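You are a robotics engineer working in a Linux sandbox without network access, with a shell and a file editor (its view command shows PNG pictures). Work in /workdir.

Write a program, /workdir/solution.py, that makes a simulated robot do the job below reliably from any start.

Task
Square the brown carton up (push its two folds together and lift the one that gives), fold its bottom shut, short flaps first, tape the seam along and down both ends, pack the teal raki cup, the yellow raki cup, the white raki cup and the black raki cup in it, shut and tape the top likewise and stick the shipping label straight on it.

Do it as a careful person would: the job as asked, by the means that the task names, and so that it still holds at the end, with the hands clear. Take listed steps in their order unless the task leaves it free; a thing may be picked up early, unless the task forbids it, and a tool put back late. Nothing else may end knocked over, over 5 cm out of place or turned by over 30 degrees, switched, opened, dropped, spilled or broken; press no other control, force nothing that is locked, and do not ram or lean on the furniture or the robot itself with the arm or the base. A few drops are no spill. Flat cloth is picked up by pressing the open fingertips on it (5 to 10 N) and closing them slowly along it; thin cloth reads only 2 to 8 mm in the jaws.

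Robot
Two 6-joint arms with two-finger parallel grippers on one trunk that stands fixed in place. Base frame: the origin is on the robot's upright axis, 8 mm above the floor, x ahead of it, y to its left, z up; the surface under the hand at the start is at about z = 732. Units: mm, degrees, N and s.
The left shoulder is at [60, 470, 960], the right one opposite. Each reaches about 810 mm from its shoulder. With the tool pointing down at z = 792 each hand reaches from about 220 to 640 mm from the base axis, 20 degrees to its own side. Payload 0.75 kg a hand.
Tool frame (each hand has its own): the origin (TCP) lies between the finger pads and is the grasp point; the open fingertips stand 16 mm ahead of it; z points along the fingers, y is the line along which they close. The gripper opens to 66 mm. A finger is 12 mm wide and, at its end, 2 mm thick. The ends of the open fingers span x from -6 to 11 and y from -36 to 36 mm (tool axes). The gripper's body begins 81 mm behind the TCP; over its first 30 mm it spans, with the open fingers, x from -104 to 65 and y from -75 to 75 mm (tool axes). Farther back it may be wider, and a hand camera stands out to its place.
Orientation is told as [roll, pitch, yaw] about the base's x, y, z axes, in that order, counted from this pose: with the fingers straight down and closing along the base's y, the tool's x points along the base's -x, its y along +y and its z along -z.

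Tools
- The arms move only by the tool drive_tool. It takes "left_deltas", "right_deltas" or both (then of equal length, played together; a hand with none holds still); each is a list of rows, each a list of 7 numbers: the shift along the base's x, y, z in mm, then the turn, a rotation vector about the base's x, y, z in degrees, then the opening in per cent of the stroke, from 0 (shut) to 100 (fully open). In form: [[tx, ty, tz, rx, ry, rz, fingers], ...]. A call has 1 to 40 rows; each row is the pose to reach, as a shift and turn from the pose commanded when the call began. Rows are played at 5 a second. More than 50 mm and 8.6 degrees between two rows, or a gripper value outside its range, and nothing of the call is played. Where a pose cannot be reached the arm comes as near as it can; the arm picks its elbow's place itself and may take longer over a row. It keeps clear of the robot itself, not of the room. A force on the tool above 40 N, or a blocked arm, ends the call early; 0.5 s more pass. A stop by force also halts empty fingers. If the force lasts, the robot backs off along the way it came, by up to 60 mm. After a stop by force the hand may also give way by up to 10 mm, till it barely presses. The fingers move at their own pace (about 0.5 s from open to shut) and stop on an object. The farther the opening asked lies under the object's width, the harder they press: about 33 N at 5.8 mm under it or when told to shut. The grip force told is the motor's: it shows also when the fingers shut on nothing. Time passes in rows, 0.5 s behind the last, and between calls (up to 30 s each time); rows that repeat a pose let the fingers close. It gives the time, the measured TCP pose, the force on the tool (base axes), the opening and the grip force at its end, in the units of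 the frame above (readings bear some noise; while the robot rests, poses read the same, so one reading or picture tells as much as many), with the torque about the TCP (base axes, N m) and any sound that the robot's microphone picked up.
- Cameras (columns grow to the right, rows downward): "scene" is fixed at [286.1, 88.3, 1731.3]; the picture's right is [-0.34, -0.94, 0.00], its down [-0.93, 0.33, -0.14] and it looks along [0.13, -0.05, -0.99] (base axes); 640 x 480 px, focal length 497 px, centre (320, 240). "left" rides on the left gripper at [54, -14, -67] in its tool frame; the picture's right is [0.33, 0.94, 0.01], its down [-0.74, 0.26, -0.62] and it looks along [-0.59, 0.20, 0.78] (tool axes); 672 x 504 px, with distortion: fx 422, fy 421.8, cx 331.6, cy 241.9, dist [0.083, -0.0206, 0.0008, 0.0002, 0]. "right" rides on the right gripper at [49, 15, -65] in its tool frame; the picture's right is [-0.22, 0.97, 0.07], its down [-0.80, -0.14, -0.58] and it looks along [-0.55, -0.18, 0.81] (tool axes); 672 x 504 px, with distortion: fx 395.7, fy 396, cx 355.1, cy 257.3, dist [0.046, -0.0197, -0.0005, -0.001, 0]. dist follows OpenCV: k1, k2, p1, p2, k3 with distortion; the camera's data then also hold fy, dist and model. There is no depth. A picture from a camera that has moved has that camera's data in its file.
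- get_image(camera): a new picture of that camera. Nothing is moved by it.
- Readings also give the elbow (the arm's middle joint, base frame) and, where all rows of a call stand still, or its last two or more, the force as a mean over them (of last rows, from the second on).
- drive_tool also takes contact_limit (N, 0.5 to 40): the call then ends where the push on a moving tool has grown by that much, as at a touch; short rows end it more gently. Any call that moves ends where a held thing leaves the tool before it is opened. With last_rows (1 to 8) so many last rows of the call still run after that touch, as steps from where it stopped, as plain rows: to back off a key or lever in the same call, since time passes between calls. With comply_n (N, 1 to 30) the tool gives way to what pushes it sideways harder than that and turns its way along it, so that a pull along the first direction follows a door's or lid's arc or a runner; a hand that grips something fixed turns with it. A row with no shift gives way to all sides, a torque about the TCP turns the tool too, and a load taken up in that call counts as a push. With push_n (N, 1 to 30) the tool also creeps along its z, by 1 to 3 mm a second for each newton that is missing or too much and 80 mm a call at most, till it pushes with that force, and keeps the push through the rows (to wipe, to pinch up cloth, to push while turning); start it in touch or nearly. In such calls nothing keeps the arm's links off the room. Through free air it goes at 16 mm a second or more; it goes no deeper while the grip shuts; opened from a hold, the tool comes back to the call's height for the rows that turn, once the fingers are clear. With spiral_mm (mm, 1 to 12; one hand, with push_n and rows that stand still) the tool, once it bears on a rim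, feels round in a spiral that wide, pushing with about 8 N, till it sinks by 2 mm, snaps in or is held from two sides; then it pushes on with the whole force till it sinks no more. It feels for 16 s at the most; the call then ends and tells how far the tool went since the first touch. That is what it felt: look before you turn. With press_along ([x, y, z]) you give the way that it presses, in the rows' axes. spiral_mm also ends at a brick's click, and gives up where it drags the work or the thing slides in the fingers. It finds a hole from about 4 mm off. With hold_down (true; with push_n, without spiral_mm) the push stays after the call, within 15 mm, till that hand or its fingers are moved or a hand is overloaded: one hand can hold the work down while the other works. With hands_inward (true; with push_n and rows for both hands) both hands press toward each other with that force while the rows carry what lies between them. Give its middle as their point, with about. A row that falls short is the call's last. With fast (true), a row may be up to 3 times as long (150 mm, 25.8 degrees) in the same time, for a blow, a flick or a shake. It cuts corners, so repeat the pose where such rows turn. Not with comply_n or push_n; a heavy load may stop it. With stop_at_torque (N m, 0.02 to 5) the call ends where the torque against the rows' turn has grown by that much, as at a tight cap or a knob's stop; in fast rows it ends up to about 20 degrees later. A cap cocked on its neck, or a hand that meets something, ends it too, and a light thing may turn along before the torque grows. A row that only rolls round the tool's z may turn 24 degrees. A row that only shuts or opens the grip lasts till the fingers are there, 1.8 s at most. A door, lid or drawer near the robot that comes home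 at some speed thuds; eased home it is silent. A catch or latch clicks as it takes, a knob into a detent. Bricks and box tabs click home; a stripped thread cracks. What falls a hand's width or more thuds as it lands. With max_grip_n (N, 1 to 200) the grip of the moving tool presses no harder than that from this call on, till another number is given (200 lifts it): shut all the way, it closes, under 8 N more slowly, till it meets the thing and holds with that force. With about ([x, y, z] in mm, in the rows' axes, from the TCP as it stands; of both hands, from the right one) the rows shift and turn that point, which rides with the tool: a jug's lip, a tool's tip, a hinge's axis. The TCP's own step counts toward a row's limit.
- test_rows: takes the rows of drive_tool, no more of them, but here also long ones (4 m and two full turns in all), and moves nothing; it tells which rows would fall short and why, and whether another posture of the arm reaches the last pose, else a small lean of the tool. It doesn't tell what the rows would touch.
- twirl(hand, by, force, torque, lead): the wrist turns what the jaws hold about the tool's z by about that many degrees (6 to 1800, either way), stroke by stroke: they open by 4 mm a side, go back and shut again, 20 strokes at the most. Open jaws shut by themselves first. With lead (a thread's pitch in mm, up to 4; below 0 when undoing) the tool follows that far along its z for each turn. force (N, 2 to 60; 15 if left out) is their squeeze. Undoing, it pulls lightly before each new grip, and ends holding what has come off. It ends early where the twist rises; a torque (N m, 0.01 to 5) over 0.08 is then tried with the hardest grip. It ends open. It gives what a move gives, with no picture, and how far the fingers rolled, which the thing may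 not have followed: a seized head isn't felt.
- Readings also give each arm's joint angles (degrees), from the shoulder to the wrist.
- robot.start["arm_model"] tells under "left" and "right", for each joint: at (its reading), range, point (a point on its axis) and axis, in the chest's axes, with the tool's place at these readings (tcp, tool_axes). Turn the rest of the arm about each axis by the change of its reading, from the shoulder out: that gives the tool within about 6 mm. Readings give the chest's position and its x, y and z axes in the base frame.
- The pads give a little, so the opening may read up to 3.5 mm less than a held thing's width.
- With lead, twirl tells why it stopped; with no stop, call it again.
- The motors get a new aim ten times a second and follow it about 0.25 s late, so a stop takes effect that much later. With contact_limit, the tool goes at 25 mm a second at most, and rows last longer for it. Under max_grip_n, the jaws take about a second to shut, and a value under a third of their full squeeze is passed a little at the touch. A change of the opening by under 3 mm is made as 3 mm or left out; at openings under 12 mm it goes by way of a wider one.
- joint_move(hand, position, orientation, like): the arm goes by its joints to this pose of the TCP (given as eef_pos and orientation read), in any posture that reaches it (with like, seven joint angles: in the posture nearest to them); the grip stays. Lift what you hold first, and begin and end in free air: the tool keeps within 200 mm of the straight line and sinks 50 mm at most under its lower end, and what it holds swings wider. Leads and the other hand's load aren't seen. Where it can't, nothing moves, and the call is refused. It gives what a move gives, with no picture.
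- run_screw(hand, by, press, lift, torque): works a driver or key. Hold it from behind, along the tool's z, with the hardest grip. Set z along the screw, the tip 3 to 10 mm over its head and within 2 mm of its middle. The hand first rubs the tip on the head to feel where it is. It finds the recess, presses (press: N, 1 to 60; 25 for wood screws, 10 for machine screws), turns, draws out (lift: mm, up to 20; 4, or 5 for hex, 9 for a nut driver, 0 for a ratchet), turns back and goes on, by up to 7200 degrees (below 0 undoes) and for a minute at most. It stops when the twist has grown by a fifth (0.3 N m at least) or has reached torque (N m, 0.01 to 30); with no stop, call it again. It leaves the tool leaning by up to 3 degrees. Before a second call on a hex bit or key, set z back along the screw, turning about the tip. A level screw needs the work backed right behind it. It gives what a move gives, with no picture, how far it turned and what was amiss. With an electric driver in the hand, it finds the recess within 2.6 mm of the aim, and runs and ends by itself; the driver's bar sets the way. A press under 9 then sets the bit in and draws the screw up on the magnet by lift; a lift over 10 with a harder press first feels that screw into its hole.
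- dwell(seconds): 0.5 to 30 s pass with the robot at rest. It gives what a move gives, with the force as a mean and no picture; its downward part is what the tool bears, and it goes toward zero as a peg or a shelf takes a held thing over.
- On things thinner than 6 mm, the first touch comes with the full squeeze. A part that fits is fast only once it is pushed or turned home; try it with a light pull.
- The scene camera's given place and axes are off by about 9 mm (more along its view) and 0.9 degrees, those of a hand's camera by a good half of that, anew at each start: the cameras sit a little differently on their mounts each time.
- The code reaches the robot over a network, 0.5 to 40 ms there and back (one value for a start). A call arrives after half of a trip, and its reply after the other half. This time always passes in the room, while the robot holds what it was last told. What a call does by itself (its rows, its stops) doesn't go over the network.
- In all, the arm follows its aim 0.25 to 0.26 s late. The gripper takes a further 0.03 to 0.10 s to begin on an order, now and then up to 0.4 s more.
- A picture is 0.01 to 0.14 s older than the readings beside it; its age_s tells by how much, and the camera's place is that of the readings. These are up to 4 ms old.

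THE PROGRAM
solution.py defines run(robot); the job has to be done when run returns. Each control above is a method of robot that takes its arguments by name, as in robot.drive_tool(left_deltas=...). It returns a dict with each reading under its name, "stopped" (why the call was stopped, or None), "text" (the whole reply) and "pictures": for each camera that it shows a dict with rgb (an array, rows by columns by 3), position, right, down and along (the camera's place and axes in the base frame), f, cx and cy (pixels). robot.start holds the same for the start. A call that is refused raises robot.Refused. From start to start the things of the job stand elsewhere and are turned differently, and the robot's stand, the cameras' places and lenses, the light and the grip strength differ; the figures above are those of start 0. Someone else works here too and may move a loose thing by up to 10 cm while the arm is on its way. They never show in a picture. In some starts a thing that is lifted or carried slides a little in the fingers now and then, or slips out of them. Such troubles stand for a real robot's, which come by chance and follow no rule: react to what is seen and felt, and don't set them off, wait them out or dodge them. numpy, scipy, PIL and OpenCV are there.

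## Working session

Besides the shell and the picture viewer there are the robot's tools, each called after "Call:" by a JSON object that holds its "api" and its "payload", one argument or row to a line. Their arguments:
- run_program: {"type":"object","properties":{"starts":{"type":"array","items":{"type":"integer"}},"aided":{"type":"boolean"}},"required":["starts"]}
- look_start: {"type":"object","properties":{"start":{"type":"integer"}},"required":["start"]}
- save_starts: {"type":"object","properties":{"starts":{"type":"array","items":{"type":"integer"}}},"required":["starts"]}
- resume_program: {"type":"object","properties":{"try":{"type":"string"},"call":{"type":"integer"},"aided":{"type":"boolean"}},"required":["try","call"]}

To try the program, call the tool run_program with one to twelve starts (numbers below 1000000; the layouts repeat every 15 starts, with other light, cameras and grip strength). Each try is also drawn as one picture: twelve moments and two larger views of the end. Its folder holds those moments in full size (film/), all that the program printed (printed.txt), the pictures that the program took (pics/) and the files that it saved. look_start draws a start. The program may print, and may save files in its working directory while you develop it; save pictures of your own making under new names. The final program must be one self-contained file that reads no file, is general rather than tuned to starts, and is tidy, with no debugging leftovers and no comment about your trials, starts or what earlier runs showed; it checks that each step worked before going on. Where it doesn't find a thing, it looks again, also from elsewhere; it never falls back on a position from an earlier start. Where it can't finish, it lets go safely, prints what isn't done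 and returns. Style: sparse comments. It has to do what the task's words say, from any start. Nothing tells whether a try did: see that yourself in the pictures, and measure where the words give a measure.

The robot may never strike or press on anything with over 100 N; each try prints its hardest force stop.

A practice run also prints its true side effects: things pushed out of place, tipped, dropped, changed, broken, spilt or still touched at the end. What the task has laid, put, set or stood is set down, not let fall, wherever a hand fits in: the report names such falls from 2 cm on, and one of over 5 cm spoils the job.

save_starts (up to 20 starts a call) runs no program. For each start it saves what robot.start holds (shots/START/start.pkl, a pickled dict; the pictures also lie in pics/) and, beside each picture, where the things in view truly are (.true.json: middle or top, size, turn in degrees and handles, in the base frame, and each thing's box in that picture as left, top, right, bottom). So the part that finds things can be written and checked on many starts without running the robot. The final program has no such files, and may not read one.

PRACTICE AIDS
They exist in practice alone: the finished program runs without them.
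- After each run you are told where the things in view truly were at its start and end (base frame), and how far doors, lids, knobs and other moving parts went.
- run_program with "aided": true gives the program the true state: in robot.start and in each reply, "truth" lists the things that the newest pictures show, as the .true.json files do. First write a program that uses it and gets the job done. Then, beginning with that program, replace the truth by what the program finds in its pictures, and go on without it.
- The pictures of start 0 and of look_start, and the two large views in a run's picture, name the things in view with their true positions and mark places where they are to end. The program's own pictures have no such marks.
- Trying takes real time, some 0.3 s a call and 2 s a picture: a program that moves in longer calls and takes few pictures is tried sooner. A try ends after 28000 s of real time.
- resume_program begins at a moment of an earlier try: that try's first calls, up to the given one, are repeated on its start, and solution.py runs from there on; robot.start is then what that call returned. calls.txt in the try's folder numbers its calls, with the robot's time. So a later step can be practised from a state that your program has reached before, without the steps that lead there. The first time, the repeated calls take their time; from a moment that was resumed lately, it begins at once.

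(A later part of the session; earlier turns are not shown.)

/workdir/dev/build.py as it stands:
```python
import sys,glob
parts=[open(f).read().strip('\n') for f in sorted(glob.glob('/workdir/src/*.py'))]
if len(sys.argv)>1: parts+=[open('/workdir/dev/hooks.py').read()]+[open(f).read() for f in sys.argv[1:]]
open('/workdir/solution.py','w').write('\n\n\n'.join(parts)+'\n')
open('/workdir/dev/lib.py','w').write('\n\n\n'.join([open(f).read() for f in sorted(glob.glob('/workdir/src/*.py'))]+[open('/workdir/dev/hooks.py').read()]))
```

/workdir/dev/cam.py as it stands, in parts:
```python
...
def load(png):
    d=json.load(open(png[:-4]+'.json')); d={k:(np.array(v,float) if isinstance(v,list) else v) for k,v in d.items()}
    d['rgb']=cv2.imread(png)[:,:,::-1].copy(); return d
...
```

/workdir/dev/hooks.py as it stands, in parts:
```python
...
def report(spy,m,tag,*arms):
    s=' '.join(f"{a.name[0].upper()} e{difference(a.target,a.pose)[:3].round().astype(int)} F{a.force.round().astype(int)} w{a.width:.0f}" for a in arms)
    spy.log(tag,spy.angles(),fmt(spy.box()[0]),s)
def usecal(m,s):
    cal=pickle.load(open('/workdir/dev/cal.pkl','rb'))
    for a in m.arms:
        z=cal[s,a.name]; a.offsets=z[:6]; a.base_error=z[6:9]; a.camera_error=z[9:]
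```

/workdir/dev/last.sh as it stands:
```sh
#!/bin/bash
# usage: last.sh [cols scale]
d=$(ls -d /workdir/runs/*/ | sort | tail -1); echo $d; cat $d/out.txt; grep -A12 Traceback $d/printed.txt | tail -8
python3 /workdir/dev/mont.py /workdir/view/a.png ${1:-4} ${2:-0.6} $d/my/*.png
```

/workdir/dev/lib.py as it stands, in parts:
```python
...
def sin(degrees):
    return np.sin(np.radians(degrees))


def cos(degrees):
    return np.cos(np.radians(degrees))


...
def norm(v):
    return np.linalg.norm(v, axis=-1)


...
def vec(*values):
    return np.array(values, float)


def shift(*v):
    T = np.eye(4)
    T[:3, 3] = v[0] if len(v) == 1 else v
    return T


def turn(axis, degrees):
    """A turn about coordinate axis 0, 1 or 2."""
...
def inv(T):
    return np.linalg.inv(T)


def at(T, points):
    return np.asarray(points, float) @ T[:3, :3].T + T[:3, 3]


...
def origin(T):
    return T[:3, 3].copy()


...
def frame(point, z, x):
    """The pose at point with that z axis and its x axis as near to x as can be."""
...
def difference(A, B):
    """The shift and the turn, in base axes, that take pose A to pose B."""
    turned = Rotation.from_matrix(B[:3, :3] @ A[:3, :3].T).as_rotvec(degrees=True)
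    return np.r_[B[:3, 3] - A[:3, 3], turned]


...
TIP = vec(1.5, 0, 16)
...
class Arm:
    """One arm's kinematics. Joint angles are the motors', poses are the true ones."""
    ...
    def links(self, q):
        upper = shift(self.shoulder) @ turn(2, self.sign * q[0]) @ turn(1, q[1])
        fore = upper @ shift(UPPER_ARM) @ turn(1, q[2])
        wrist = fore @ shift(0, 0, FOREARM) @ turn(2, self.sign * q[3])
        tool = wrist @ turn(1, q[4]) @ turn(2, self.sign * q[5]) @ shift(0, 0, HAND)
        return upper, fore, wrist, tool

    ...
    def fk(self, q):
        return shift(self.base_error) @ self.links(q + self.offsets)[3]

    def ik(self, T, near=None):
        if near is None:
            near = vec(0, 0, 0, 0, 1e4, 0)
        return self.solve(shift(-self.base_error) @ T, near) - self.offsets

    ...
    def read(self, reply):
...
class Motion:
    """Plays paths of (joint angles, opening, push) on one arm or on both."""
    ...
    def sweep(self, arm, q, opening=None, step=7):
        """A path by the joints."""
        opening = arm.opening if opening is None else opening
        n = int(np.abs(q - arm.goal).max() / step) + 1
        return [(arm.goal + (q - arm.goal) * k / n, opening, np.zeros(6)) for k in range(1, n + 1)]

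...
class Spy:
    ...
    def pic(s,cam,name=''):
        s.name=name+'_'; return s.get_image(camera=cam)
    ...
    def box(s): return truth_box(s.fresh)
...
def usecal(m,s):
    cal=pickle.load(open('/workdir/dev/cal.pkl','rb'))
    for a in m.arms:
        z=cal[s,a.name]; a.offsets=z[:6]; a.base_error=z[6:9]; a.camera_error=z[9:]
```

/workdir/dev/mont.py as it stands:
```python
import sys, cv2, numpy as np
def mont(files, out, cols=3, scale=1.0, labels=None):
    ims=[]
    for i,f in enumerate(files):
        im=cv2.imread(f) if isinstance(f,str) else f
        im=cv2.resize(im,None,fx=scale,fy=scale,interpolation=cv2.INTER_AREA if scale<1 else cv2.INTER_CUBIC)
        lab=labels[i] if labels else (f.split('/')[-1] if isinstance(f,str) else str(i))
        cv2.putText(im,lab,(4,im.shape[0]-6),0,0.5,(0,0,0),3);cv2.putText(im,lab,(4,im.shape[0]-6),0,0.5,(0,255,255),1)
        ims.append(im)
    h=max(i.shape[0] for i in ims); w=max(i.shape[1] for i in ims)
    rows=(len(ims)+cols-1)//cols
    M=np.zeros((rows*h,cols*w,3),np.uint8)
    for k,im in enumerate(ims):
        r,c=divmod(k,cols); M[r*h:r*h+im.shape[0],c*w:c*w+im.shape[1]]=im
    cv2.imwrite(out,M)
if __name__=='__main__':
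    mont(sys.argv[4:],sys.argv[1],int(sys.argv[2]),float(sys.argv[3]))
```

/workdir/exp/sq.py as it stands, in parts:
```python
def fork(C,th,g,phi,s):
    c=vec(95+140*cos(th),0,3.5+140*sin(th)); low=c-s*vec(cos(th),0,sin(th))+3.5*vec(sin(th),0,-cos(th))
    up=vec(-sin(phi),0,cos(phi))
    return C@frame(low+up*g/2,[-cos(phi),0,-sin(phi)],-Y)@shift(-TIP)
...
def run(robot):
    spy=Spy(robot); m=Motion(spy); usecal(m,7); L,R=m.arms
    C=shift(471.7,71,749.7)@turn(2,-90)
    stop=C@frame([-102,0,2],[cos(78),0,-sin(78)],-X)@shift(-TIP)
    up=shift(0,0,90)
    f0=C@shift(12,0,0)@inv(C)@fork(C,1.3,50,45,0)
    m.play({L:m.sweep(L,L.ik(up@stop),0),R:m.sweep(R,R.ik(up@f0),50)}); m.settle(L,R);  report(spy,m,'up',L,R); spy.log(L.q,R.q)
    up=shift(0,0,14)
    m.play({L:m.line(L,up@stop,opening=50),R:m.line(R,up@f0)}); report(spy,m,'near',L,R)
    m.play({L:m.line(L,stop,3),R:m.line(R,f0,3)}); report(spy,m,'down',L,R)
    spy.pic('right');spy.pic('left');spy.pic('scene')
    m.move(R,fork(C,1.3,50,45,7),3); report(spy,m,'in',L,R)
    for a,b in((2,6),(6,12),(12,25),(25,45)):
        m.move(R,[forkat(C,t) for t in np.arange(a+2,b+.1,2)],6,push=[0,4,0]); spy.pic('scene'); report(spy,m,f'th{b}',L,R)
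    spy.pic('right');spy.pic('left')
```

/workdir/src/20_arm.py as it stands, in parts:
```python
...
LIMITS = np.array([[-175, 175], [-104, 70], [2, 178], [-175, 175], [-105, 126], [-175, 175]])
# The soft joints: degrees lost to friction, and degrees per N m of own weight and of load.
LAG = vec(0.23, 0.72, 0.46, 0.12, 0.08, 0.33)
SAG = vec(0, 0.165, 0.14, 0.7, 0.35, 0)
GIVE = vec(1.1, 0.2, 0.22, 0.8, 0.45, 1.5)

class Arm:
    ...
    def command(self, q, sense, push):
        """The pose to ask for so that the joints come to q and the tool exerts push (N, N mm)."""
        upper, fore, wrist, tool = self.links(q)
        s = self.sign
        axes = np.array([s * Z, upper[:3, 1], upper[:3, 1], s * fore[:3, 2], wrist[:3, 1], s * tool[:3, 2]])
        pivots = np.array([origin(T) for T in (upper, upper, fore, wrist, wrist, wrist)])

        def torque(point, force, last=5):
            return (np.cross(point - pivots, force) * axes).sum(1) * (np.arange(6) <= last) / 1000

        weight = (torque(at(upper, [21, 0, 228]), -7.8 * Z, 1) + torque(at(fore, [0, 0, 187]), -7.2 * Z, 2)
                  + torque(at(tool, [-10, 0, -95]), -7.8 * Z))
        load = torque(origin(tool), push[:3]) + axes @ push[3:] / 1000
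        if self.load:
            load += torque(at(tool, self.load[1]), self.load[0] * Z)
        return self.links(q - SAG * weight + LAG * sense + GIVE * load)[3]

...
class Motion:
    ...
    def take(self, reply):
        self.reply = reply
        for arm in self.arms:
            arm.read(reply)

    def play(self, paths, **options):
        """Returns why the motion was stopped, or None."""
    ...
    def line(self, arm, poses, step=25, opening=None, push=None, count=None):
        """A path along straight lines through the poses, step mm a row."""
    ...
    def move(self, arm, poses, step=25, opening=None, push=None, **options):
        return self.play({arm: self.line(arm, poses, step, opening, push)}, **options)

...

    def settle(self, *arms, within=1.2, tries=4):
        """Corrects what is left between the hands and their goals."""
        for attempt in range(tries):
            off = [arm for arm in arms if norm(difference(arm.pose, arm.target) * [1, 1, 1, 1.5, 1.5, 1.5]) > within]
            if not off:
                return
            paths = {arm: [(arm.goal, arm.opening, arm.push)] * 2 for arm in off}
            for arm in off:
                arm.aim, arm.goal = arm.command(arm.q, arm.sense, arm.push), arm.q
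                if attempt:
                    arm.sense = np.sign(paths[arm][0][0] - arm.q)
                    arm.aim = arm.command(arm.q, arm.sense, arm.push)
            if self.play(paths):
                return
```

```bash
cd /workdir && cat runs/011_*/out.txt | cut -c1-200; cat > dev/fitlag.py <<'E'
import sys,glob; sys.path.insert(0,'/workdir/dev')
from lib import *
np.set_printoptions(precision=2)
st=pickle.load(open('/workdir/shots/7/start.pkl','rb'))
def weight(a,q):
    upper, fore, wrist, tool = a.links(q); s = a.sign
    axes = np.array([s * Z, upper[:3, 1], upper[:3, 1], s * fore[:3, 2], wrist[:3, 1], s * tool[:3, 2]])
    pivots = np.array([origin(T) for T in (upper, upper, fore, wrist, wrist, wrist)])
    def torque(point, force, last=5): return (np.cross(point - pivots, force) * axes).sum(1) * (np.arange(6) <= last) / 1000
    return (torque(at(upper, [21, 0, 228]), -7.8 * Z, 1) + torque(at(fore, [0, 0, 187]), -7.2 * Z, 2)+ torque(at(tool, [-10, 0, -95]), -7.8 * Z))
for f in sorted(glob.glob('/workdir/runs/011_*/lag.pkl')):
  D=pickle.load(open(f,'rb'))
  for n in('left','right'):
    a=Arm(n,st); d=[x for x in D if x[0]==n]
    E=np.array([x[4]-x[2] for x in d]); S=np.array([np.sign(x[3]) for x in d]); W=np.array([weight(a,x[4]) for x in d]); step=np.array([x[1] for x in d]); ok=np.abs([x[3] for x in d])>2.5
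    print(f[-20:],n)
    for j in range(6):
        A=np.c_[-S[:,j],W[:,j],-S[:,j]*abs(W[:,j]),np.ones(len(E))]; k=ok[:,j]
        c=np.linalg.lstsq(np.r_[A[k],np.eye(4)*.1],np.r_[E[k,j],np.zeros(4)],rcond=None)[0]; r=E[:,j]-A@c
        print(j,c,'rms %.2f max %.2f'%(r[k].std(),abs(r[k]).max()),'by step',np.array([(-r*S[:,j])[k&(step==s)].mean() for s in(0,.3,1,3,7)]),'W',W[:,j].min().round(1),W[:,j].max().round(1))
E
python3 dev/fitlag.py
```

```text
#1 [ 0.1  1.6  0.1  0.4  0.1 -0.5]
#2 [0.2 0.5 1.  0.4 0.2 0.1]
#1 [ 0.2  1.5  0.2  0.2 -0.2 -0.2]
#2 [-0.2  0.3  1.2  0.8 -0.1 -0.6]
/011_start10/lag.pkl left
0 [0.25 0.   0.   0.  ] rms 0.11 max 0.31 by step [-0.05  0.02  0.04 -0.04 -0.02] W 0.0 0.0
1 [0.14 0.14 0.08 0.13] rms 0.09 max 0.26 by step [-0.05 -0.    0.02 -0.    0.02] W 2.3 9.0
2 [ 0.26  0.41  0.03 -0.99] rms 0.21 max 0.96 by step [-0.04 -0.09  0.02  0.02  0.07] W 3.3 4.2
3 [ 0.19  0.7  -0.05  0.03] rms 0.18 max 0.49 by step [-0.03  0.04  0.01 -0.01 -0.02] W -0.4 0.6
4 [ 0.18  0.04 -0.06  0.08] rms 0.19 max 0.47 by step [-0.09  0.06  0.05 -0.01 -0.08] W -0.1 0.6
5 [ 0.33  1.08  1.35 -0.03] rms 0.23 max 0.68 by step [-0.07  0.06 -0.04  0.03  0.07] W -0.0 0.1
/011_start10/lag.pkl right
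0 [ 0.22  0.    0.   -0.01] rms 0.10 max 0.27 by step [-0.02  0.04  0.   -0.03  0.01] W 0.0 0.0
1 [0.23 0.14 0.07 0.11] rms 0.12 max 0.39 by step [-0.01 -0.02 -0.    0.03  0.02] W 3.4 8.8
2 [0.27 0.05 0.05 0.42] rms 0.20 max 0.78 by step [-0.06 -0.03  0.01  0.02  0.06] W 2.9 4.2
3 [ 0.12  0.48  0.12 -0.02] rms 0.18 max 0.44 by step [-0.05 -0.01 -0.    0.03  0.04] W -0.6 0.5
4 [ 0.13  0.4   0.14 -0.02] rms 0.18 max 0.48 by step [-0.07  0.02  0.04 -0.   -0.02] W -0.3 0.5
5 [ 0.34 -0.59 -1.04 -0.  ] rms 0.23 max 0.69 by step [-0.05 -0.05 -0.05  0.02  0.19] W -0.1 0.1
s/011_start7/lag.pkl left
0 [ 0.33  0.    0.   -0.  ] rms 0.12 max 0.44 by step [-0.04  0.02  0.02 -0.04  0.02] W 0.0 0.0
1 [0.22 0.13 0.08 0.19] rms 0.11 max 0.30 by step [-0.02 -0.01  0.    0.02  0.02] W 2.3 9.0
2 [-0.5  -0.09  0.26  0.95] rms 0.21 max 1.04 by step [-0.02 -0.07 -0.01  0.03  0.08] W 3.3 4.2
3 [ 0.2   0.59 -0.04  0.04] rms 0.19 max 0.62 by step [-0.1   0.06  0.04 -0.03  0.  ] W -0.4 0.6
4 [ 0.1   0.37  0.11 -0.04] rms 0.18 max 0.59 by step [-0.03 -0.04  0.02  0.03 -0.01] W -0.1 0.6
5 [ 0.3   1.46  0.58 -0.03] rms 0.25 max 0.83 by step [-0.03 -0.03 -0.01  0.02  0.05] W -0.0 0.1
s/011_start7/lag.pkl right
0 [0.26 0.   0.   0.01] rms 0.10 max 0.38 by step [-0.01  0.01  0.   -0.01  0.01] W 0.0 0.0
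1 [0.19 0.14 0.08 0.11] rms 0.10 max 0.27 by step [-0.   -0.   -0.01  0.03 -0.01] W 3.4 8.8
2 [0.52 0.12 0.   0.11] rms 0.16 max 0.41 by step [ 0.01 -0.04 -0.02  0.05  0.03] W 3.0 4.2
3 [0.11 0.63 0.32 0.01] rms 0.20 max 0.83 by step [ 0.01  0.01 -0.02  0.05 -0.04] W -0.6 0.5
4 [0.08 0.18 0.19 0.05] rms 0.20 max 0.62 by step [-0.05  0.    0.02 -0.01  0.02] W -0.3 0.5
5 [ 0.33  1.09 -1.51  0.01] rms 0.21 max 0.79 by step [ 0.04 -0.08 -0.05  0.04  0.09] W -0.1 0.1
```

```bash
cd /workdir && cat >> dev/fitlag.py <<'E'
    R=[]
    for x,w,s,k in zip(d,W,S,ok):
        if k.all():
            q=x[2]+vec(0,.158,.155,.62,.3,1)*w-s*(vec(.26,.2,.25,.16,.15,.33)+vec(0,.078,.058,.1,.1,0)*abs(w))
            R.append(difference(a.fk(q),a.fk(x[4])))
    print('TCP',np.mean(R,0),np.std(R,0),np.abs(R).max(0))
E
python3 dev/fitlag.py | grep TCP; python3 - <<'E'
import sys,glob; sys.path.insert(0,'/workdir/dev')
from lib import *
np.set_printoptions(precision=2)
st=pickle.load(open('/workdir/shots/7/start.pkl','rb'))
for n in('left','right'):
    a=Arm(n,st); A=[];B=[];Cc=[]
    for f in sorted(glob.glob('/workdir/runs/005_start7/my/*.json')):
        d=json.load(open(f))
        if d.get('camera',None) not in(n,None) or 'state' not in d: continue
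        a.read(d['state']); qj=np.delete(d['state'][n+'_joint angles'],2)
        T=shift(d['position']); T[:3,:3]=np.c_[d['right'],d['down'],d['along']]
        if norm(origin(T)-origin(a.told))>130: continue
        A.append(a.q-qj); B.append(inv(a.told)@T); Cc.append(inv(a.fk(qj))@T)
    print(len(A),np.mean(A,0),np.std(A,0)); print(np.std([difference(B[0],b) for b in B],0),np.std([difference(Cc[0],b) for b in Cc],0))
E
```

```text
TCP [-0.06 -0.15 -0.01 -0.03  0.03 -0.02] [0.63 0.68 1.34 0.14 0.22 0.15] [1.64 2.03 6.8  0.39 0.86 0.41]
TCP [ 0.01 -0.13 -0.18 -0.01 -0.    0.  ] [0.55 0.75 0.48 0.13 0.14 0.16] [1.66 2.28 1.98 0.38 0.41 0.38]
TCP [-0.03 -0.08 -0.07 -0.01  0.02 -0.02] [0.65 0.78 0.9  0.14 0.17 0.17] [2.24 1.89 3.63 0.4  0.63 0.4 ]
TCP [-0.03  0.07 -0.06 -0.02  0.03  0.01] [0.61 0.54 0.73 0.16 0.17 0.13] [1.8  1.48 1.8  0.43 0.4  0.3 ]
26 [ 0.   -0.02 -0.    0.01 -0.01  0.05] [0.03 0.05 0.08 0.07 0.08 0.06]
[0.17 0.2  0.19 0.04 0.04 0.03] [0.29 0.25 0.33 0.05 0.05 0.05]
26 [ 0.01 -0.01  0.02 -0.01  0.    0.05] [0.04 0.04 0.06 0.06 0.06 0.06]
[0.17 0.15 0.14 0.05 0.05 0.03] [0.22 0.23 0.26 0.05 0.04 0.04]
```

```bash
cd /workdir && python3 - <<'E'
s=open('src/20_arm.py').read()
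s=s.replace('''# The soft joints: degrees lost to friction, and degrees per N m of own weight and of load.
LAG = vec(0.23, 0.72, 0.46, 0.12, 0.08, 0.33)
SAG = vec(0, 0.165, 0.14, 0.7, 0.35, 0)
''','''# The soft joints: degrees lost to friction, then per N m: more friction, own weight, load.
LAG = vec(0.26, 0.2, 0.25, 0.16, 0.15, 0.33)
RUB = vec(0.1, 0.078, 0.058, 0.1, 0.1, 0.1)
SAG = vec(0, 0.158, 0.155, 0.62, 0.3, 1.0)
''')
s=s.replace("return self.links(q - SAG * weight + LAG * sense + GIVE * load)[3]","return self.links(q - SAG * weight + GIVE * load + (LAG + RUB * np.abs(load - weight)) * sense)[3]")
i=s.index("    def settle(")
s=s[:i]+'''    def anchor(self, arm):
        """Rows count from the commanded pose, so make that a known one. Needs free air."""
        arm.aim = arm.command(arm.goal, arm.sense, arm.push)
        angles = Rotation.from_matrix(arm.aim[:3, :3] @ np.diag([-1, 1, -1])).as_euler("xyz", degrees=True)
        self.take(self.robot.joint_move(hand=arm.name, position=origin(arm.aim).tolist(),
                                        orientation=angles.tolist(), like=np.insert(arm.q, 2, 0).tolist()))
'''
open('src/20_arm.py','w').write(s)
s=open('dev/hooks.py').read()
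s=s.replace("a.camera_error=z[9:]","a.camera_error=z[9:]\n        if m.reply['clock']<.1: m.anchor(a)")
open('dev/hooks.py','w').write(s)
s=open('exp/sq.py').read()
s=s.replace(" m.settle(L,R); ","").replace("[-102,0,2]","[-103,0,1]").replace(",push=[0,4,0]","")
s=s.replace("m.move(R,fork(C,1.3,50,45,7),3); report(spy,m,'in',L,R)","m.move(R,fork(C,1.3,50,45,7),3); report(spy,m,'in',L,R)\n    m.play({L:m.line(L,stop,push=[0,-4,-2],count=3),R:m.line(R,R.target,push=[0,4,0],count=3)}); report(spy,m,'push',L,R)")
s=s.replace("np.arange(a+2,b+.1,2)],6)","np.arange(a+2,b+.1,2)],6,push=[0,4,-b/25])")
open('exp/sq.py','w').write(s)
E
python3 dev/build.py exp/sq.py
```

```text
(no output)
```

Call:
{"api": "run_program", "payload": {
  "starts": [7],
  "aided": true
}}

```text
start 7: the program ran to its end; ended at 18 s after 19 calls; force stops 0; side effects: pk carton right is still touched; pk carton left is still touched; picture: runs/012_start7/film.png
truly, at the start (base frame, mm): brown carton middle [472.0, 71.0, 751.0], turned -90.0 degrees; teal raki cup middle [374.0, -305.0, 774.0], turned -58.0 degrees; brown carton inside top [432.0, 71.0, 823.0], turned -90.0 degrees; yellow raki cup middle [446.0, -394.0, 774.0], turned 70.0 degrees; white raki cup middle [393.0, -216.0, 774.0], turned 126.0 degrees; black raki cup middle [278.0, -176.0, 774.0], turned 14.0 degrees; shipping label middle [570.0, -307.0, 825.0], turned -116.0 degrees; brown carton left bottom flap middle [394.0, 96.0, 758.0], turned to 0.0 degrees (shut 90.0, open 0.0); brown carton front bottom flap middle [390.0, 70.0, 751.0], turned to 0.0 degrees (shut 90.0, open 0.0); brown carton back bottom flap middle [391.0, -69.0, 760.0], turned to 0.0 degrees (shut 90.0, open 0.0);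 brown carton left wall middle [472.0, 96.0, 758.0], turned to 2.0 degrees (shut 90.0, open 0.0); brown carton back wall middle [473.0, -69.0, 760.0], turned to 178.0 degrees (shut 90.0, open 0.0); label feeder middle [594.0, -319.0, 787.0], turned -116.0 degrees; brown carton right wall middle [473.0, -94.0, 754.0], turned to 2.0 degrees (shut 90.0, open 0.0); brown carton left top flap middle [549.0, 97.0, 758.0], turned to 0.0 degrees (shut 90.0, open 0.0); brown carton front top flap middle [553.0, 71.0, 751.0], turned to 0.0 degrees (shut 90.0, open 0.0)
truly, at the end (base frame, mm): brown carton middle [469.0, 75.0, 785.0], turned -91.0 degrees; teal raki cup middle [374.0, -305.0, 774.0], turned -58.0 degrees; brown carton inside top [430.0, 101.0, 852.0], turned -91.0 degrees; yellow raki cup middle [446.0, -394.0, 774.0], turned 70.0 degrees; white raki cup middle [393.0, -216.0, 774.0], turned 126.0 degrees; black raki cup middle [278.0, -176.0, 774.0], turned 14.0 degrees; shipping label middle [570.0, -307.0, 825.0], turned -116.0 degrees; brown carton right wall middle [467.0, -79.0, 846.0], turned to 2.0 degrees (shut 90.0, open 0.0); brown carton back wall middle [467.0, -53.0, 843.0], turned to 178.0 degrees (shut 90.0, open 0.0); brown carton left wall middle [470.0, 101.0, 782.0], turned to 2.0 degrees (shut 90.0, open 0.0); brown carton back bottom flap middle [386.0, -52.0, 843.0], turned to 0.0 degrees (shut 90.0, open 0.0); brown carton back top flap middle [549.0, -54.0, 843.0], turned to 0.0 degrees (shut 90.0, open 0.0); brown carton left bottom flap middle [392.0, 102.0, 782.0], turned to 0.0 degrees (shut 90.0, open 0.0); brown carton left top flap middle [547.0, 100.0, 782.0], turned to 0.0 degrees (shut 90.0, open 0.0); brown carton front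 bottom flap middle [388.0, 76.0, 785.0], turned to -0.0 degrees (shut 90.0, open 0.0); brown carton front top flap middle [551.0, 74.0, 785.0], turned to -0.0 degrees (shut 90.0, open 0.0)
truly, parts that move: brown carton left bottom flap turns from 90 (shut) to 0 (open) degrees: 0 at the start, 0 to 0 on the way, 0 at the end; brown carton front bottom flap turns from 90 (shut) to 0 (open) degrees: 0 at the start, 0 to 0 on the way, -0 at the end; brown carton back bottom flap turns from 90 (shut) to 0 (open) degrees: 0 at the start, 0 to 0 on the way, 0 at the end; brown carton left wall turns from 90 (shut) to 0 (open) degrees: 2 at the start, 2 to 2 on the way, 2 at the end; brown carton back wall turns from 90 (shut) to 0 (open) degrees: 178 at the start, 178 to 178 on the way, 178 at the end; brown carton right wall turns from 90 (shut) to 0 (open) degrees: 2 at the start, 2 to 2 on the way, 2 at the end; brown carton left top flap turns from 90 (shut) to 0 (open) degrees: 0 at the start, 0 to 0 on the way, 0 at the end; brown carton front top flap turns from 90 (shut) to 0 (open) degrees: 0 at the start, 0 to 0 on the way, -0 at the end
```

```bash
cd /workdir && dev/last.sh 3 0.6
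```

```text
/workdir/runs/012_start7/
#2 up wall   2   2 178 bot LRFB   0   ?   ?   0 top   0  -0   0   ? [472  71 750][  0   0 -90] L e[ 0 -1  0] F[ 2 -2 -1] w0 R e[ 0  0 -2] F[1 1 1] w50
#2 [ 30.7  31.3  84.6  15.4  56.3 -64.9] [ 19.7  30.3  95.9  60.4  52.6 -11. ]
#3 near wall   2   2 178 bot LRFB   0   ?   0   0 top   0  -0   ?   ? [472  71 750][  0   0 -90] L e[-1 -1  0] F[0 0 0] w50 R e[-2 -1 -2] F[-3 -1  1] w50
#4 down wall   2   2 178 bot LRFB   0   ?   0   0 top   0  -0   ?   0 [472  71 750][  0   0 -90] L e[-2  1  0] F[-3  2  4] w50 R e[ 0  0 -1] F[-1 -2  1] w50
#8 in wall   2   2 178 bot LRFB   0  -0   ?   0 top   0  -0   0   0 [472  73 750][  0   0 -90] L e[-1  0  0] F[-1  0  3] w50 R e[ 0 -1 -2] F[-3 -2  1] w50
#9 push wall   2   2 178 bot LRFB   0  -0   0   0 top   0  -0   ?   0 [470  73 753][  0  -1 -90] L e[-2 -3  0] F[-1  3  7] w50 R e[-7  9 -2] F[-2 -2  1] w50
#11 th6 wall   2   2 178 bot LRFB   0  -0   ?   0 top   0  -0   ?   0 [470  71 757][  0  -4 -91] L e[-4 -4 -1] F[-2  2  4] w50 R e[-9 11 -2] F[ 0 -1 -1] w50
#13 th12 wall   2   2 178 bot LRFB   0  -0   ?   0 top   0  -0   ?   0 [469  70 761][  0  -7 -91] L e[-4 -5 -1] F[0 2 5] w50 R e[-10  12  -1] F[-1 -2 -2] w50
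#15 th25 wall   2   2 178 bot LRFB   0  -0   ?   0 top   0  -0   ?   0 [469  71 770][  0 -12 -91] L e[-4 -5  0] F[0 2 5] w50 R e[-11  12  -2] F[ 0 -1 -1] w50
#17 th45 wall   2   2 178 bot LRFB   0  -0   ?   0 top   0  -0   ?   0 [469  75 783][  0 -21 -91] L e[-4 -5  0] F[-1  2  5] w50 R e[-14  13  -3] F[ 0 -1 -2] w50
```

```bash
cd /workdir && cat > exp/sq.py <<'E'
def run(robot):
    spy=Spy(robot); m=Motion(spy); usecal(m,7); L,R=m.arms
    C=shift(471.7,71,749.7)@turn(2,-90)
    a=C@frame([-103,0,2],[cos(76),0,-sin(76)],-X)@shift(-TIP)
    b=C@frame([243,0,4],[-cos(68),0,-sin(68)],X)@shift(-TIP)
    up=shift(0,0,90)
    m.play({L:m.sweep(L,L.ik(up@a),50),R:m.sweep(R,R.ik(up@b),50)})
    up=shift(0,0,14)
    m.play({L:m.line(L,up@a),R:m.line(R,up@b)})
    m.play({L:m.line(L,a,3),R:m.line(R,b,3)}); report(spy,m,'down',L,R)
    spy.pic('right');spy.pic('left')
    b=shift(0,4,0)@b
    for f in range(2,25,2):
        m.play({L:m.line(L,a,push=[0,-f,0],count=3),R:m.line(R,b,push=[0,f,0],count=3)}); report(spy,m,f'push{f}',L,R)
        if spy.box()[1]>6: break
    spy.pic('right');spy.pic('left');spy.pic('scene')
    for k in range(4):
        b=shift(0,1+2*k,10)@b; m.move(R,b,3,push=[0,f,0]); report(spy,m,f'lift',L,R)
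    spy.pic('right');spy.pic('left');spy.pic('scene')
E
python3 dev/build.py exp/sq.py
```

```text
(no output)
```

Call:
{"api": "run_program", "payload": {
  "starts": [7],
  "aided": true
}}

```text
start 7: the program ran to its end; ended at 28 s after 28 calls; force stops 0; side effects: pk carton is still touched; pk carton right is still touched; pk carton left is still touched; picture: runs/013_start7/film.png
truly, at the start (base frame, mm): brown carton middle [472.0, 71.0, 751.0], turned -90.0 degrees; teal raki cup middle [374.0, -305.0, 774.0], turned -58.0 degrees; brown carton inside top [432.0, 71.0, 823.0], turned -90.0 degrees; yellow raki cup middle [446.0, -394.0, 774.0], turned 70.0 degrees; white raki cup middle [393.0, -216.0, 774.0], turned 126.0 degrees; black raki cup middle [278.0, -176.0, 774.0], turned 14.0 degrees; shipping label middle [570.0, -307.0, 825.0], turned -116.0 degrees; brown carton left bottom flap middle [394.0, 96.0, 758.0], turned to 0.0 degrees (shut 90.0, open 0.0); brown carton front bottom flap middle [390.0, 70.0, 751.0], turned to 0.0 degrees (shut 90.0, open 0.0); brown carton back bottom flap middle [391.0, -69.0, 760.0], turned to 0.0 degrees (shut 90.0, open 0.0); brown carton left wall middle [472.0, 96.0, 758.0], turned to 2.0 degrees (shut 90.0, open 0.0); brown carton back wall middle [473.0, -69.0, 760.0], turned to 178.0 degrees (shut 90.0, open 0.0); label feeder middle [594.0, -319.0, 787.0], turned -116.0 degrees; brown carton right wall middle [473.0, -94.0, 754.0], turned to 2.0 degrees (shut 90.0, open 0.0); brown carton left top flap middle [549.0, 97.0, 758.0], turned to 0.0 degrees (shut 90.0, open 0.0); brown carton front top flap middle [553.0, 71.0, 751.0], turned to 0.0 degrees (shut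 90.0, open 0.0)
truly, at the end (base frame, mm): brown carton middle [482.0, 111.0, 767.0], turned -94.0 degrees; teal raki cup middle [374.0, -305.0, 774.0], turned -58.0 degrees; brown carton inside top [443.0, 125.0, 838.0], turned -94.0 degrees; yellow raki cup middle [446.0, -394.0, 774.0], turned 70.0 degrees; white raki cup middle [393.0, -216.0, 774.0], turned 126.0 degrees; black raki cup middle [278.0, -176.0, 774.0], turned 14.0 degrees; shipping label middle [570.0, -307.0, 825.0], turned -116.0 degrees; brown carton left wall middle [484.0, 136.0, 769.0], turned to 2.0 degrees (shut 90.0, open 0.0); brown carton right wall middle [472.0, -52.0, 797.0], turned to 2.0 degrees (shut 90.0, open 0.0); red tape gun middle [500.0, 289.0, 779.0], turned 14.0 degrees; brown carton left bottom flap middle [406.0, 141.0, 769.0], turned to 0.0 degrees (shut 90.0, open 0.0); brown carton back wall middle [473.0, -26.0, 799.0], turned to 178.0 degrees (shut 90.0, open 0.0); brown carton left top flap middle [561.0, 131.0, 769.0], turned to 0.0 degrees (shut 90.0, open 0.0); brown carton right top flap middle [549.0, -56.0, 796.0], turned to -0.0 degrees (shut 90.0, open 0.0); brown carton front bottom flap middle [401.0, 116.0, 767.0], turned to -0.0 degrees (shut 90.0, open 0.0); brown carton back bottom flap middle [392.0, -20.0, 799.0], turned to 0.0 degrees (shut 90.0, open 0.0)
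truly, parts that move: brown carton left bottom flap turns from 90 (shut) to 0 (open) degrees: 0 at the start, 0 to 0 on the way, 0 at the end; brown carton front bottom flap turns from 90 (shut) to 0 (open) degrees: 0 at the start, 0 to 0 on the way, -0 at the end; brown carton back bottom flap turns from 90 (shut) to 0 (open) degrees: 0 at the start, 0 to 0 on the way, 0 at the end; brown carton left wall turns from 90 (shut) to 0 (open) degrees: 2 at the start, 2 to 2 on the way, 2 at the end; brown carton back wall turns from 90 (shut) to 0 (open) degrees: 178 at the start, 178 to 178 on the way, 178 at the end; brown carton right wall turns from 90 (shut) to 0 (open) degrees: 2 at the start, 2 to 2 on the way, 2 at the end; brown carton left top flap turns from 90 (shut) to 0 (open) degrees: 0 at the start, 0 to 0 on the way, 0 at the end; brown carton front top flap turns from 90 (shut) to 0 (open) degrees: 0 at the start, 0 to 0 on the way, 0 at the end
```

```bash
cd /workdir && dev/last.sh 3 0.7
```

```text
/workdir/runs/013_start7/
#4 down wall   2   2 178 bot LRFB   0   ?   ?   0 top   0  -0   0   ? [472  71 750][  0   0 -90] L e[ 0  0 -1] F[ 1 -1  3] w50 R e[-2  0 -2] F[ 0 -1  2] w50
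#7 push2 wall   2   2 178 bot LRFB   0  -0   0   0 top   0  -0   ?   ? [473  75 750][  0   0 -89] L e[ 0  0 -1] F[0 2 4] w50 R e[-3  4 -1] F[-3 -2  0] w50
#8 push4 wall   2   2 178 bot LRFB   0  -0  -0   0 top   0  -0   ?   ? [473  75 750][  0   0 -90] L e[ 0  0 -1] F[1 4 8] w50 R e[-3  5 -1] F[-1 -5  1] w50
#9 push6 wall   2   2 178 bot LRFB   0  -0  -0   0 top   0  -0   ?   ? [473  75 750][  0   0 -90] L e[ 0 -1 -1] F[ 1  6 10] w50 R e[-3  4 -1] F[-1 -7  0] w50
#10 push8 wall   2   2 178 bot LRFB   0  -0  -0   0 top   0  -0   ?   ? [473  75 750][  0   0 -90] L e[-1 -1 -1] F[1 9 7] w50 R e[-4  5 -1] F[ -2 -10   2] w50
#11 push10 wall   2   2 178 bot LRFB   0  -0  -0   0 top   0  -0   ?   ? [474  75 750][  0   0 -90] L e[-1 -1 -1] F[ 2 12 10] w50 R e[-3  5 -2] F[  0 -13   4] w50
#12 push12 wall   2   2 178 bot LRFB   0  -0  -0   0 top   0  -0   ?   ? [474  75 750][  0   0 -90] L e[-1 -1 -1] F[ 1 13  9] w50 R e[-3  5 -2] F[ -1 -16   4] w50
#13 push14 wall   2   2 178 bot LRFB   0  -0  -0   0 top   0  -0   ?   ? [473  75 750][  0   0 -90] L e[-1 -1 -1] F[ 2 16 10] w50 R e[-3  5 -2] F[ -1 -18   4] w50
#14 push16 wall   2   2 178 bot LRFB   0  -0  -0   0 top   0  -0   ?   ? [473  75 750][  0   0 -90] L e[-1 -1 -1] F[ 2 19  9] w50 R e[-3  5 -2] F[  1 -22   5] w50
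#15 >> stopped in row 1 (right hand): the arm was blocked (hand on something outside); the commanded pose is now the measured one
#15 push18 wall   2   2 178 bot LRFB   0  -0  -0   0 top   0  -0   ?   ? [474  75 750][  0   0 -90] L e[0 0 0] F[1 2 2] w50 R e[0 0 0] F[ 1 -1  0] w50
#16 >> stopped in row 4 (left hand): the arm was blocked (hand on something outside); the commanded pose is now the measured one
#16 push20 wall   2   2 178 bot LRFB   0  -0  -0   0 top   0  -0   ?   ? [474  76 753][  0  -2 -89] L e[0 0 0] F[-1  2  1] w50 R e[0 0 0] F[0 0 0] w50
#17 >> stopped in row 4 (left hand): the arm was blocked (hand on something outside); the commanded pose is now the measured one
#17 push22 wall   2   2 178 bot LRFB   0  -0  -0   0 top   0  -0   ?   ? [474  75 752][  0  -1 -90] L e[0 0 0] F[-1  1  0] w50 R e[0 0 0] F[0 0 0] w50
#18 >> stopped in row 4 (left hand): the arm was blocked (hand on something outside); the commanded pose is now the measured one
#18 push24 wall   2   2 178 bot LRFB   0  -0  -0   0 top   0  -0   ?   ? [474  75 752][  0  -1 -90] L e[0 0 0] F[-1  1  1] w50 R e[0 0 0] F[ 1 -1 -1] w50
#22 lift wall   2   2 178 bot LRFB   0  -0  -0   ? top   0  -0   ?   ? [480  95 758][  0  -5 -91] L e[10 20 -1] F[-3 12  9] w51 R e[-4 24 16] F[  3 -20   0] w50
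#23 >> stopped in row 3 (right hand): the arm was blocked (hand on something outside); the commanded pose is now the measured one
#23 lift wall   2   2 178 bot LRFB   0  -0  -0   ? top   0  -0   ?   ? [480  95 760][  0  -6 -91] L e[10 21 -1] F[-1  1  4] w50 R e[0 0 0] F[1 0 1] w50
#24 lift wall   2   2 178 bot LRFB   0  -0  -0   ? top   0  -0   ?   ? [480 109 764][  0  -8 -94] L e[15 35 -1] F[-2  9  7] w50 R e[-15  31  15] F[  1 -16   1] w50
#25 >> stopped in row 3 (right hand): the arm was blocked (hand on something outside); the commanded pose is now the measured one
#25 lift wall   2   2 178 bot LRFB   0  -0  -0   ? top   0  -0   ?   ? [482 110 765][  0  -9 -94] L e[16 36 -1] F[-2  1  2] w50 R e[0 0 0] F[0 0 0] w50
```

View /workdir/view/a.png

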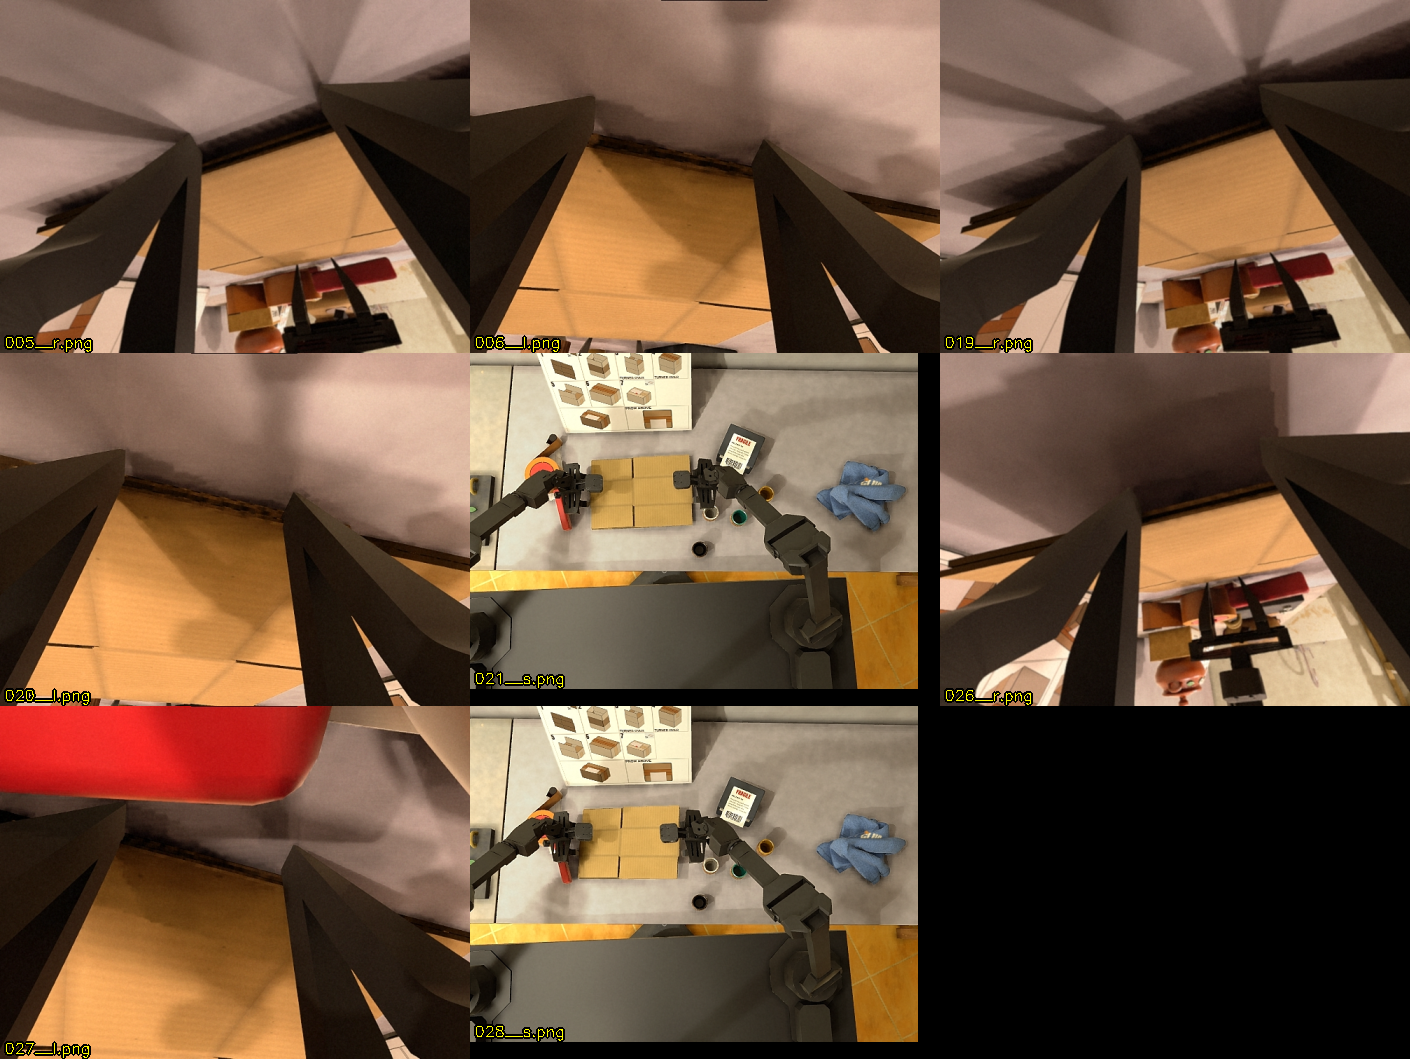

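```bash
cd /workdir
cat > exp/sq.py <<'E'
def poke(C,u,w,side,lean,x,g=66):
    z=vec(-side*sin(lean),0,-cos(lean)); up=vec(-side*cos(lean),0,sin(lean))
    return C@frame(vec(u,0,w)+up*g/2,z,x)@shift(-TIP)
def run(robot):
    spy=Spy(robot); m=Motion(spy); usecal(m,7); L,R=m.arms
    C=shift(471.7,71,749.7)@turn(2,-90)
    a=poke(C,-98,3.5,-1,20,-Y); b=poke(C,238,9,1,20,-Y)
    up=shift(0,0,90)
    m.play({L:m.sweep(L,L.ik(up@a),66),R:m.sweep(R,R.ik(up@b),66)})
    up=shift(0,0,14)
    m.play({L:m.line(L,up@a),R:m.line(R,up@b)})
    m.play({L:m.line(L,a,3),R:m.line(R,b,3)}); report(spy,m,'down',L,R)
    spy.pic('right');spy.pic('left')
    b=shift(0,6,0)@b; a=shift(0,-6,0)@a
    for f in range(0,15,2):
        m.play({L:m.line(L,a,push=[0,-f,0],count=3),R:m.line(R,b,push=[0,f,0],count=3)}); report(spy,m,f'push{f}',L,R)
        if spy.box()[1]>6: break
    spy.pic('right');spy.pic('left')
    for k in range(3):
        b=shift(0,1+2*k,10)@b; m.move(R,b,3,push=[0,f,0]); report(spy,m,f'lift',L,R)
    spy.pic('right');spy.pic('left')
E
python3 dev/build.py exp/sq.py
```

```text
(no output)
```

Call:
{"api": "run_program", "payload": {
  "starts": [7],
  "aided": true
}}

```text
start 7: the program ran to its end; ended at 20 s after 21 calls; force stops 0; side effects: pk carton is still touched; pk carton right is still touched; pk carton left is still touched; picture: runs/014_start7/film.png
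truly, at the start (base frame, mm): brown carton middle [472.0, 71.0, 751.0], turned -90.0 degrees; teal raki cup middle [374.0, -305.0, 774.0], turned -58.0 degrees; brown carton inside top [432.0, 71.0, 823.0], turned -90.0 degrees; yellow raki cup middle [446.0, -394.0, 774.0], turned 70.0 degrees; white raki cup middle [393.0, -216.0, 774.0], turned 126.0 degrees; black raki cup middle [278.0, -176.0, 774.0], turned 14.0 degrees; shipping label middle [570.0, -307.0, 825.0], turned -116.0 degrees; brown carton left bottom flap middle [394.0, 96.0, 758.0], turned to 0.0 degrees (shut 90.0, open 0.0); brown carton front bottom flap middle [390.0, 70.0, 751.0], turned to 0.0 degrees (shut 90.0, open 0.0); brown carton back bottom flap middle [391.0, -69.0, 760.0], turned to 0.0 degrees (shut 90.0, open 0.0); brown carton left wall middle [472.0, 96.0, 758.0], turned to 2.0 degrees (shut 90.0, open 0.0); brown carton back wall middle [473.0, -69.0, 760.0], turned to 178.0 degrees (shut 90.0, open 0.0); label feeder middle [594.0, -319.0, 787.0], turned -116.0 degrees; brown carton right wall middle [473.0, -94.0, 754.0], turned to 2.0 degrees (shut 90.0, open 0.0); brown carton left top flap middle [549.0, 97.0, 758.0], turned to 0.0 degrees (shut 90.0, open 0.0); brown carton front top flap middle [553.0, 71.0, 751.0], turned to 0.0 degrees (shut 90.0, open 0.0)
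truly, at the end (base frame, mm): brown carton middle [471.0, 72.0, 751.0], turned -90.0 degrees; teal raki cup middle [374.0, -305.0, 774.0], turned -58.0 degrees; brown carton inside top [432.0, 72.0, 823.0], turned -90.0 degrees; yellow raki cup middle [446.0, -394.0, 774.0], turned 70.0 degrees; white raki cup middle [393.0, -216.0, 774.0], turned 126.0 degrees; black raki cup middle [278.0, -176.0, 774.0], turned 14.0 degrees; shipping label middle [570.0, -307.0, 825.0], turned -116.0 degrees; brown carton left wall middle [471.0, 99.0, 772.0], turned to 14.1 degrees (shut 90.0, open 0.0); brown carton back wall middle [471.0, -64.0, 789.0], turned to 165.9 degrees (shut 90.0, open 0.0); brown carton left top flap middle [549.0, 99.0, 772.0], turned to 0.0 degrees (shut 90.0, open 0.0); brown carton left bottom flap middle [394.0, 99.0, 772.0], turned to 0.0 degrees (shut 90.0, open 0.0); brown carton right bottom flap middle [394.0, -92.0, 769.0], turned to -0.0 degrees (shut 90.0, open 0.0); brown carton right top flap middle [548.0, -92.0, 769.0], turned to -0.0 degrees (shut 90.0, open 0.0); brown carton back bottom flap middle [390.0, -64.0, 789.0], turned to 0.0 degrees (shut 90.0, open 0.0); brown carton front top flap middle [553.0, 71.0, 751.0], turned to 0.0 degrees (shut 90.0, open 0.0); brown carton back top flap middle [552.0, -64.0, 789.0], turned to 0.0 degrees (shut 90.0, open 0.0)
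truly, parts that move: brown carton left bottom flap turns from 90 (shut) to 0 (open) degrees: 0 at the start, 0 to 0 on the way, 0 at the end; brown carton front bottom flap turns from 90 (shut) to 0 (open) degrees: 0 at the start, 0 to 0 on the way, 0 at the end; brown carton back bottom flap turns from 90 (shut) to 0 (open) degrees: 0 at the start, 0 to 0 on the way, 0 at the end; brown carton left wall turns from 90 (shut) to 0 (open) degrees: 2 at the start, 2 to 14.1 on the way, 14.1 at the end; brown carton back wall turns from 90 (shut) to 0 (open) degrees: 178 at the start, 165.9 to 178 on the way, 165.9 at the end; brown carton right wall turns from 90 (shut) to 0 (open) degrees: 2 at the start, 2 to 2 on the way, 2 at the end; brown carton left top flap turns from 90 (shut) to 0 (open) degrees: 0 at the start, 0 to 0 on the way, 0 at the end; brown carton front top flap turns from 90 (shut) to 0 (open) degrees: 0 at the start, 0 to 0 on the way, 0 at the end
```

```bash
cd /workdir && dev/last.sh 3 0.7 | sed 's/ bot LRFB.*top.\{16\}//'
```

```text
/workdir/runs/014_start7/
#4 down wall   2   2 178 [472  71 750][  0   0 -90] L e[1 1 0] F[2 0 1] w66 R e[-1  0 -2] F[1 0 2] w66
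#7 push0 wall   ?   2 178 [472  71 750][  0   0 -90] L e[ 1  2 -1] F[-3  2  2] w66 R e[ 0 -2 -3] F[-3 -3  0] w66
#8 push2 wall   ?   2 178 [472  71 750][  0   0 -90] L e[ 1  2 -1] F[-2  4  1] w66 R e[ 0 -2 -3] F[-2 -5  1] w66
#9 push4 wall   ?   2 178 [472  71 750][  0   0 -90] L e[ 1  2 -1] F[0 6 0] w66 R e[-1 -2 -3] F[-2 -8  1] w66
#10 push6 wall   ?   2 178 [472  72 750][  0   0 -90] L e[ 0  2 -1] F[-1 10  3] w66 R e[-1 -2 -3] F[ -2 -11   2] w66
#11 push8 wall   ?   2 178 [472  72 750][  0   0 -90] L e[ 0  2 -1] F[-1 13  3] w66 R e[-1 -2 -3] F[  0 -13   4] w66
#12 push10 wall   ?   2 178 [472  72 750][  0   0 -90] L e[ 0  2 -1] F[ 0 15  5] w66 R e[-2 -2 -3] F[ -1 -15   7] w66
#13 push12 wall   ?   2 178 [471  72 750][  0   0 -90] L e[-1  1 -1] F[ 1 17  5] w66 R e[-2 -2 -3] F[  0 -18   5] w66
#14 push14 wall   ?   2 178 [472  71 750][  0   0 -90] L e[ 0  1 -1] F[ 0 19  4] w66 R e[-2 -2 -3] F[ -2 -21   5] w66
#17 lift wall   ?   5 175 [471  71 750][  0   0 -90] L e[ 0  1 -1] F[ 0 21  5] w66 R e[-3 -2 -5] F[  0 -20   0] w66
#18 lift wall   ?  10 170 [471  71 750][  0   0 -90] L e[ 0  1 -1] F[-1 22  4] w66 R e[-5 -4 -5] F[  1 -21  -1] w66
#19 lift wall   ?  14 166 [471  72 750][  0   0 -90] L e[ 0  1 -1] F[ 0 22  4] w66 R e[-3 -7 -4] F[ -2 -24   2] w66
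```

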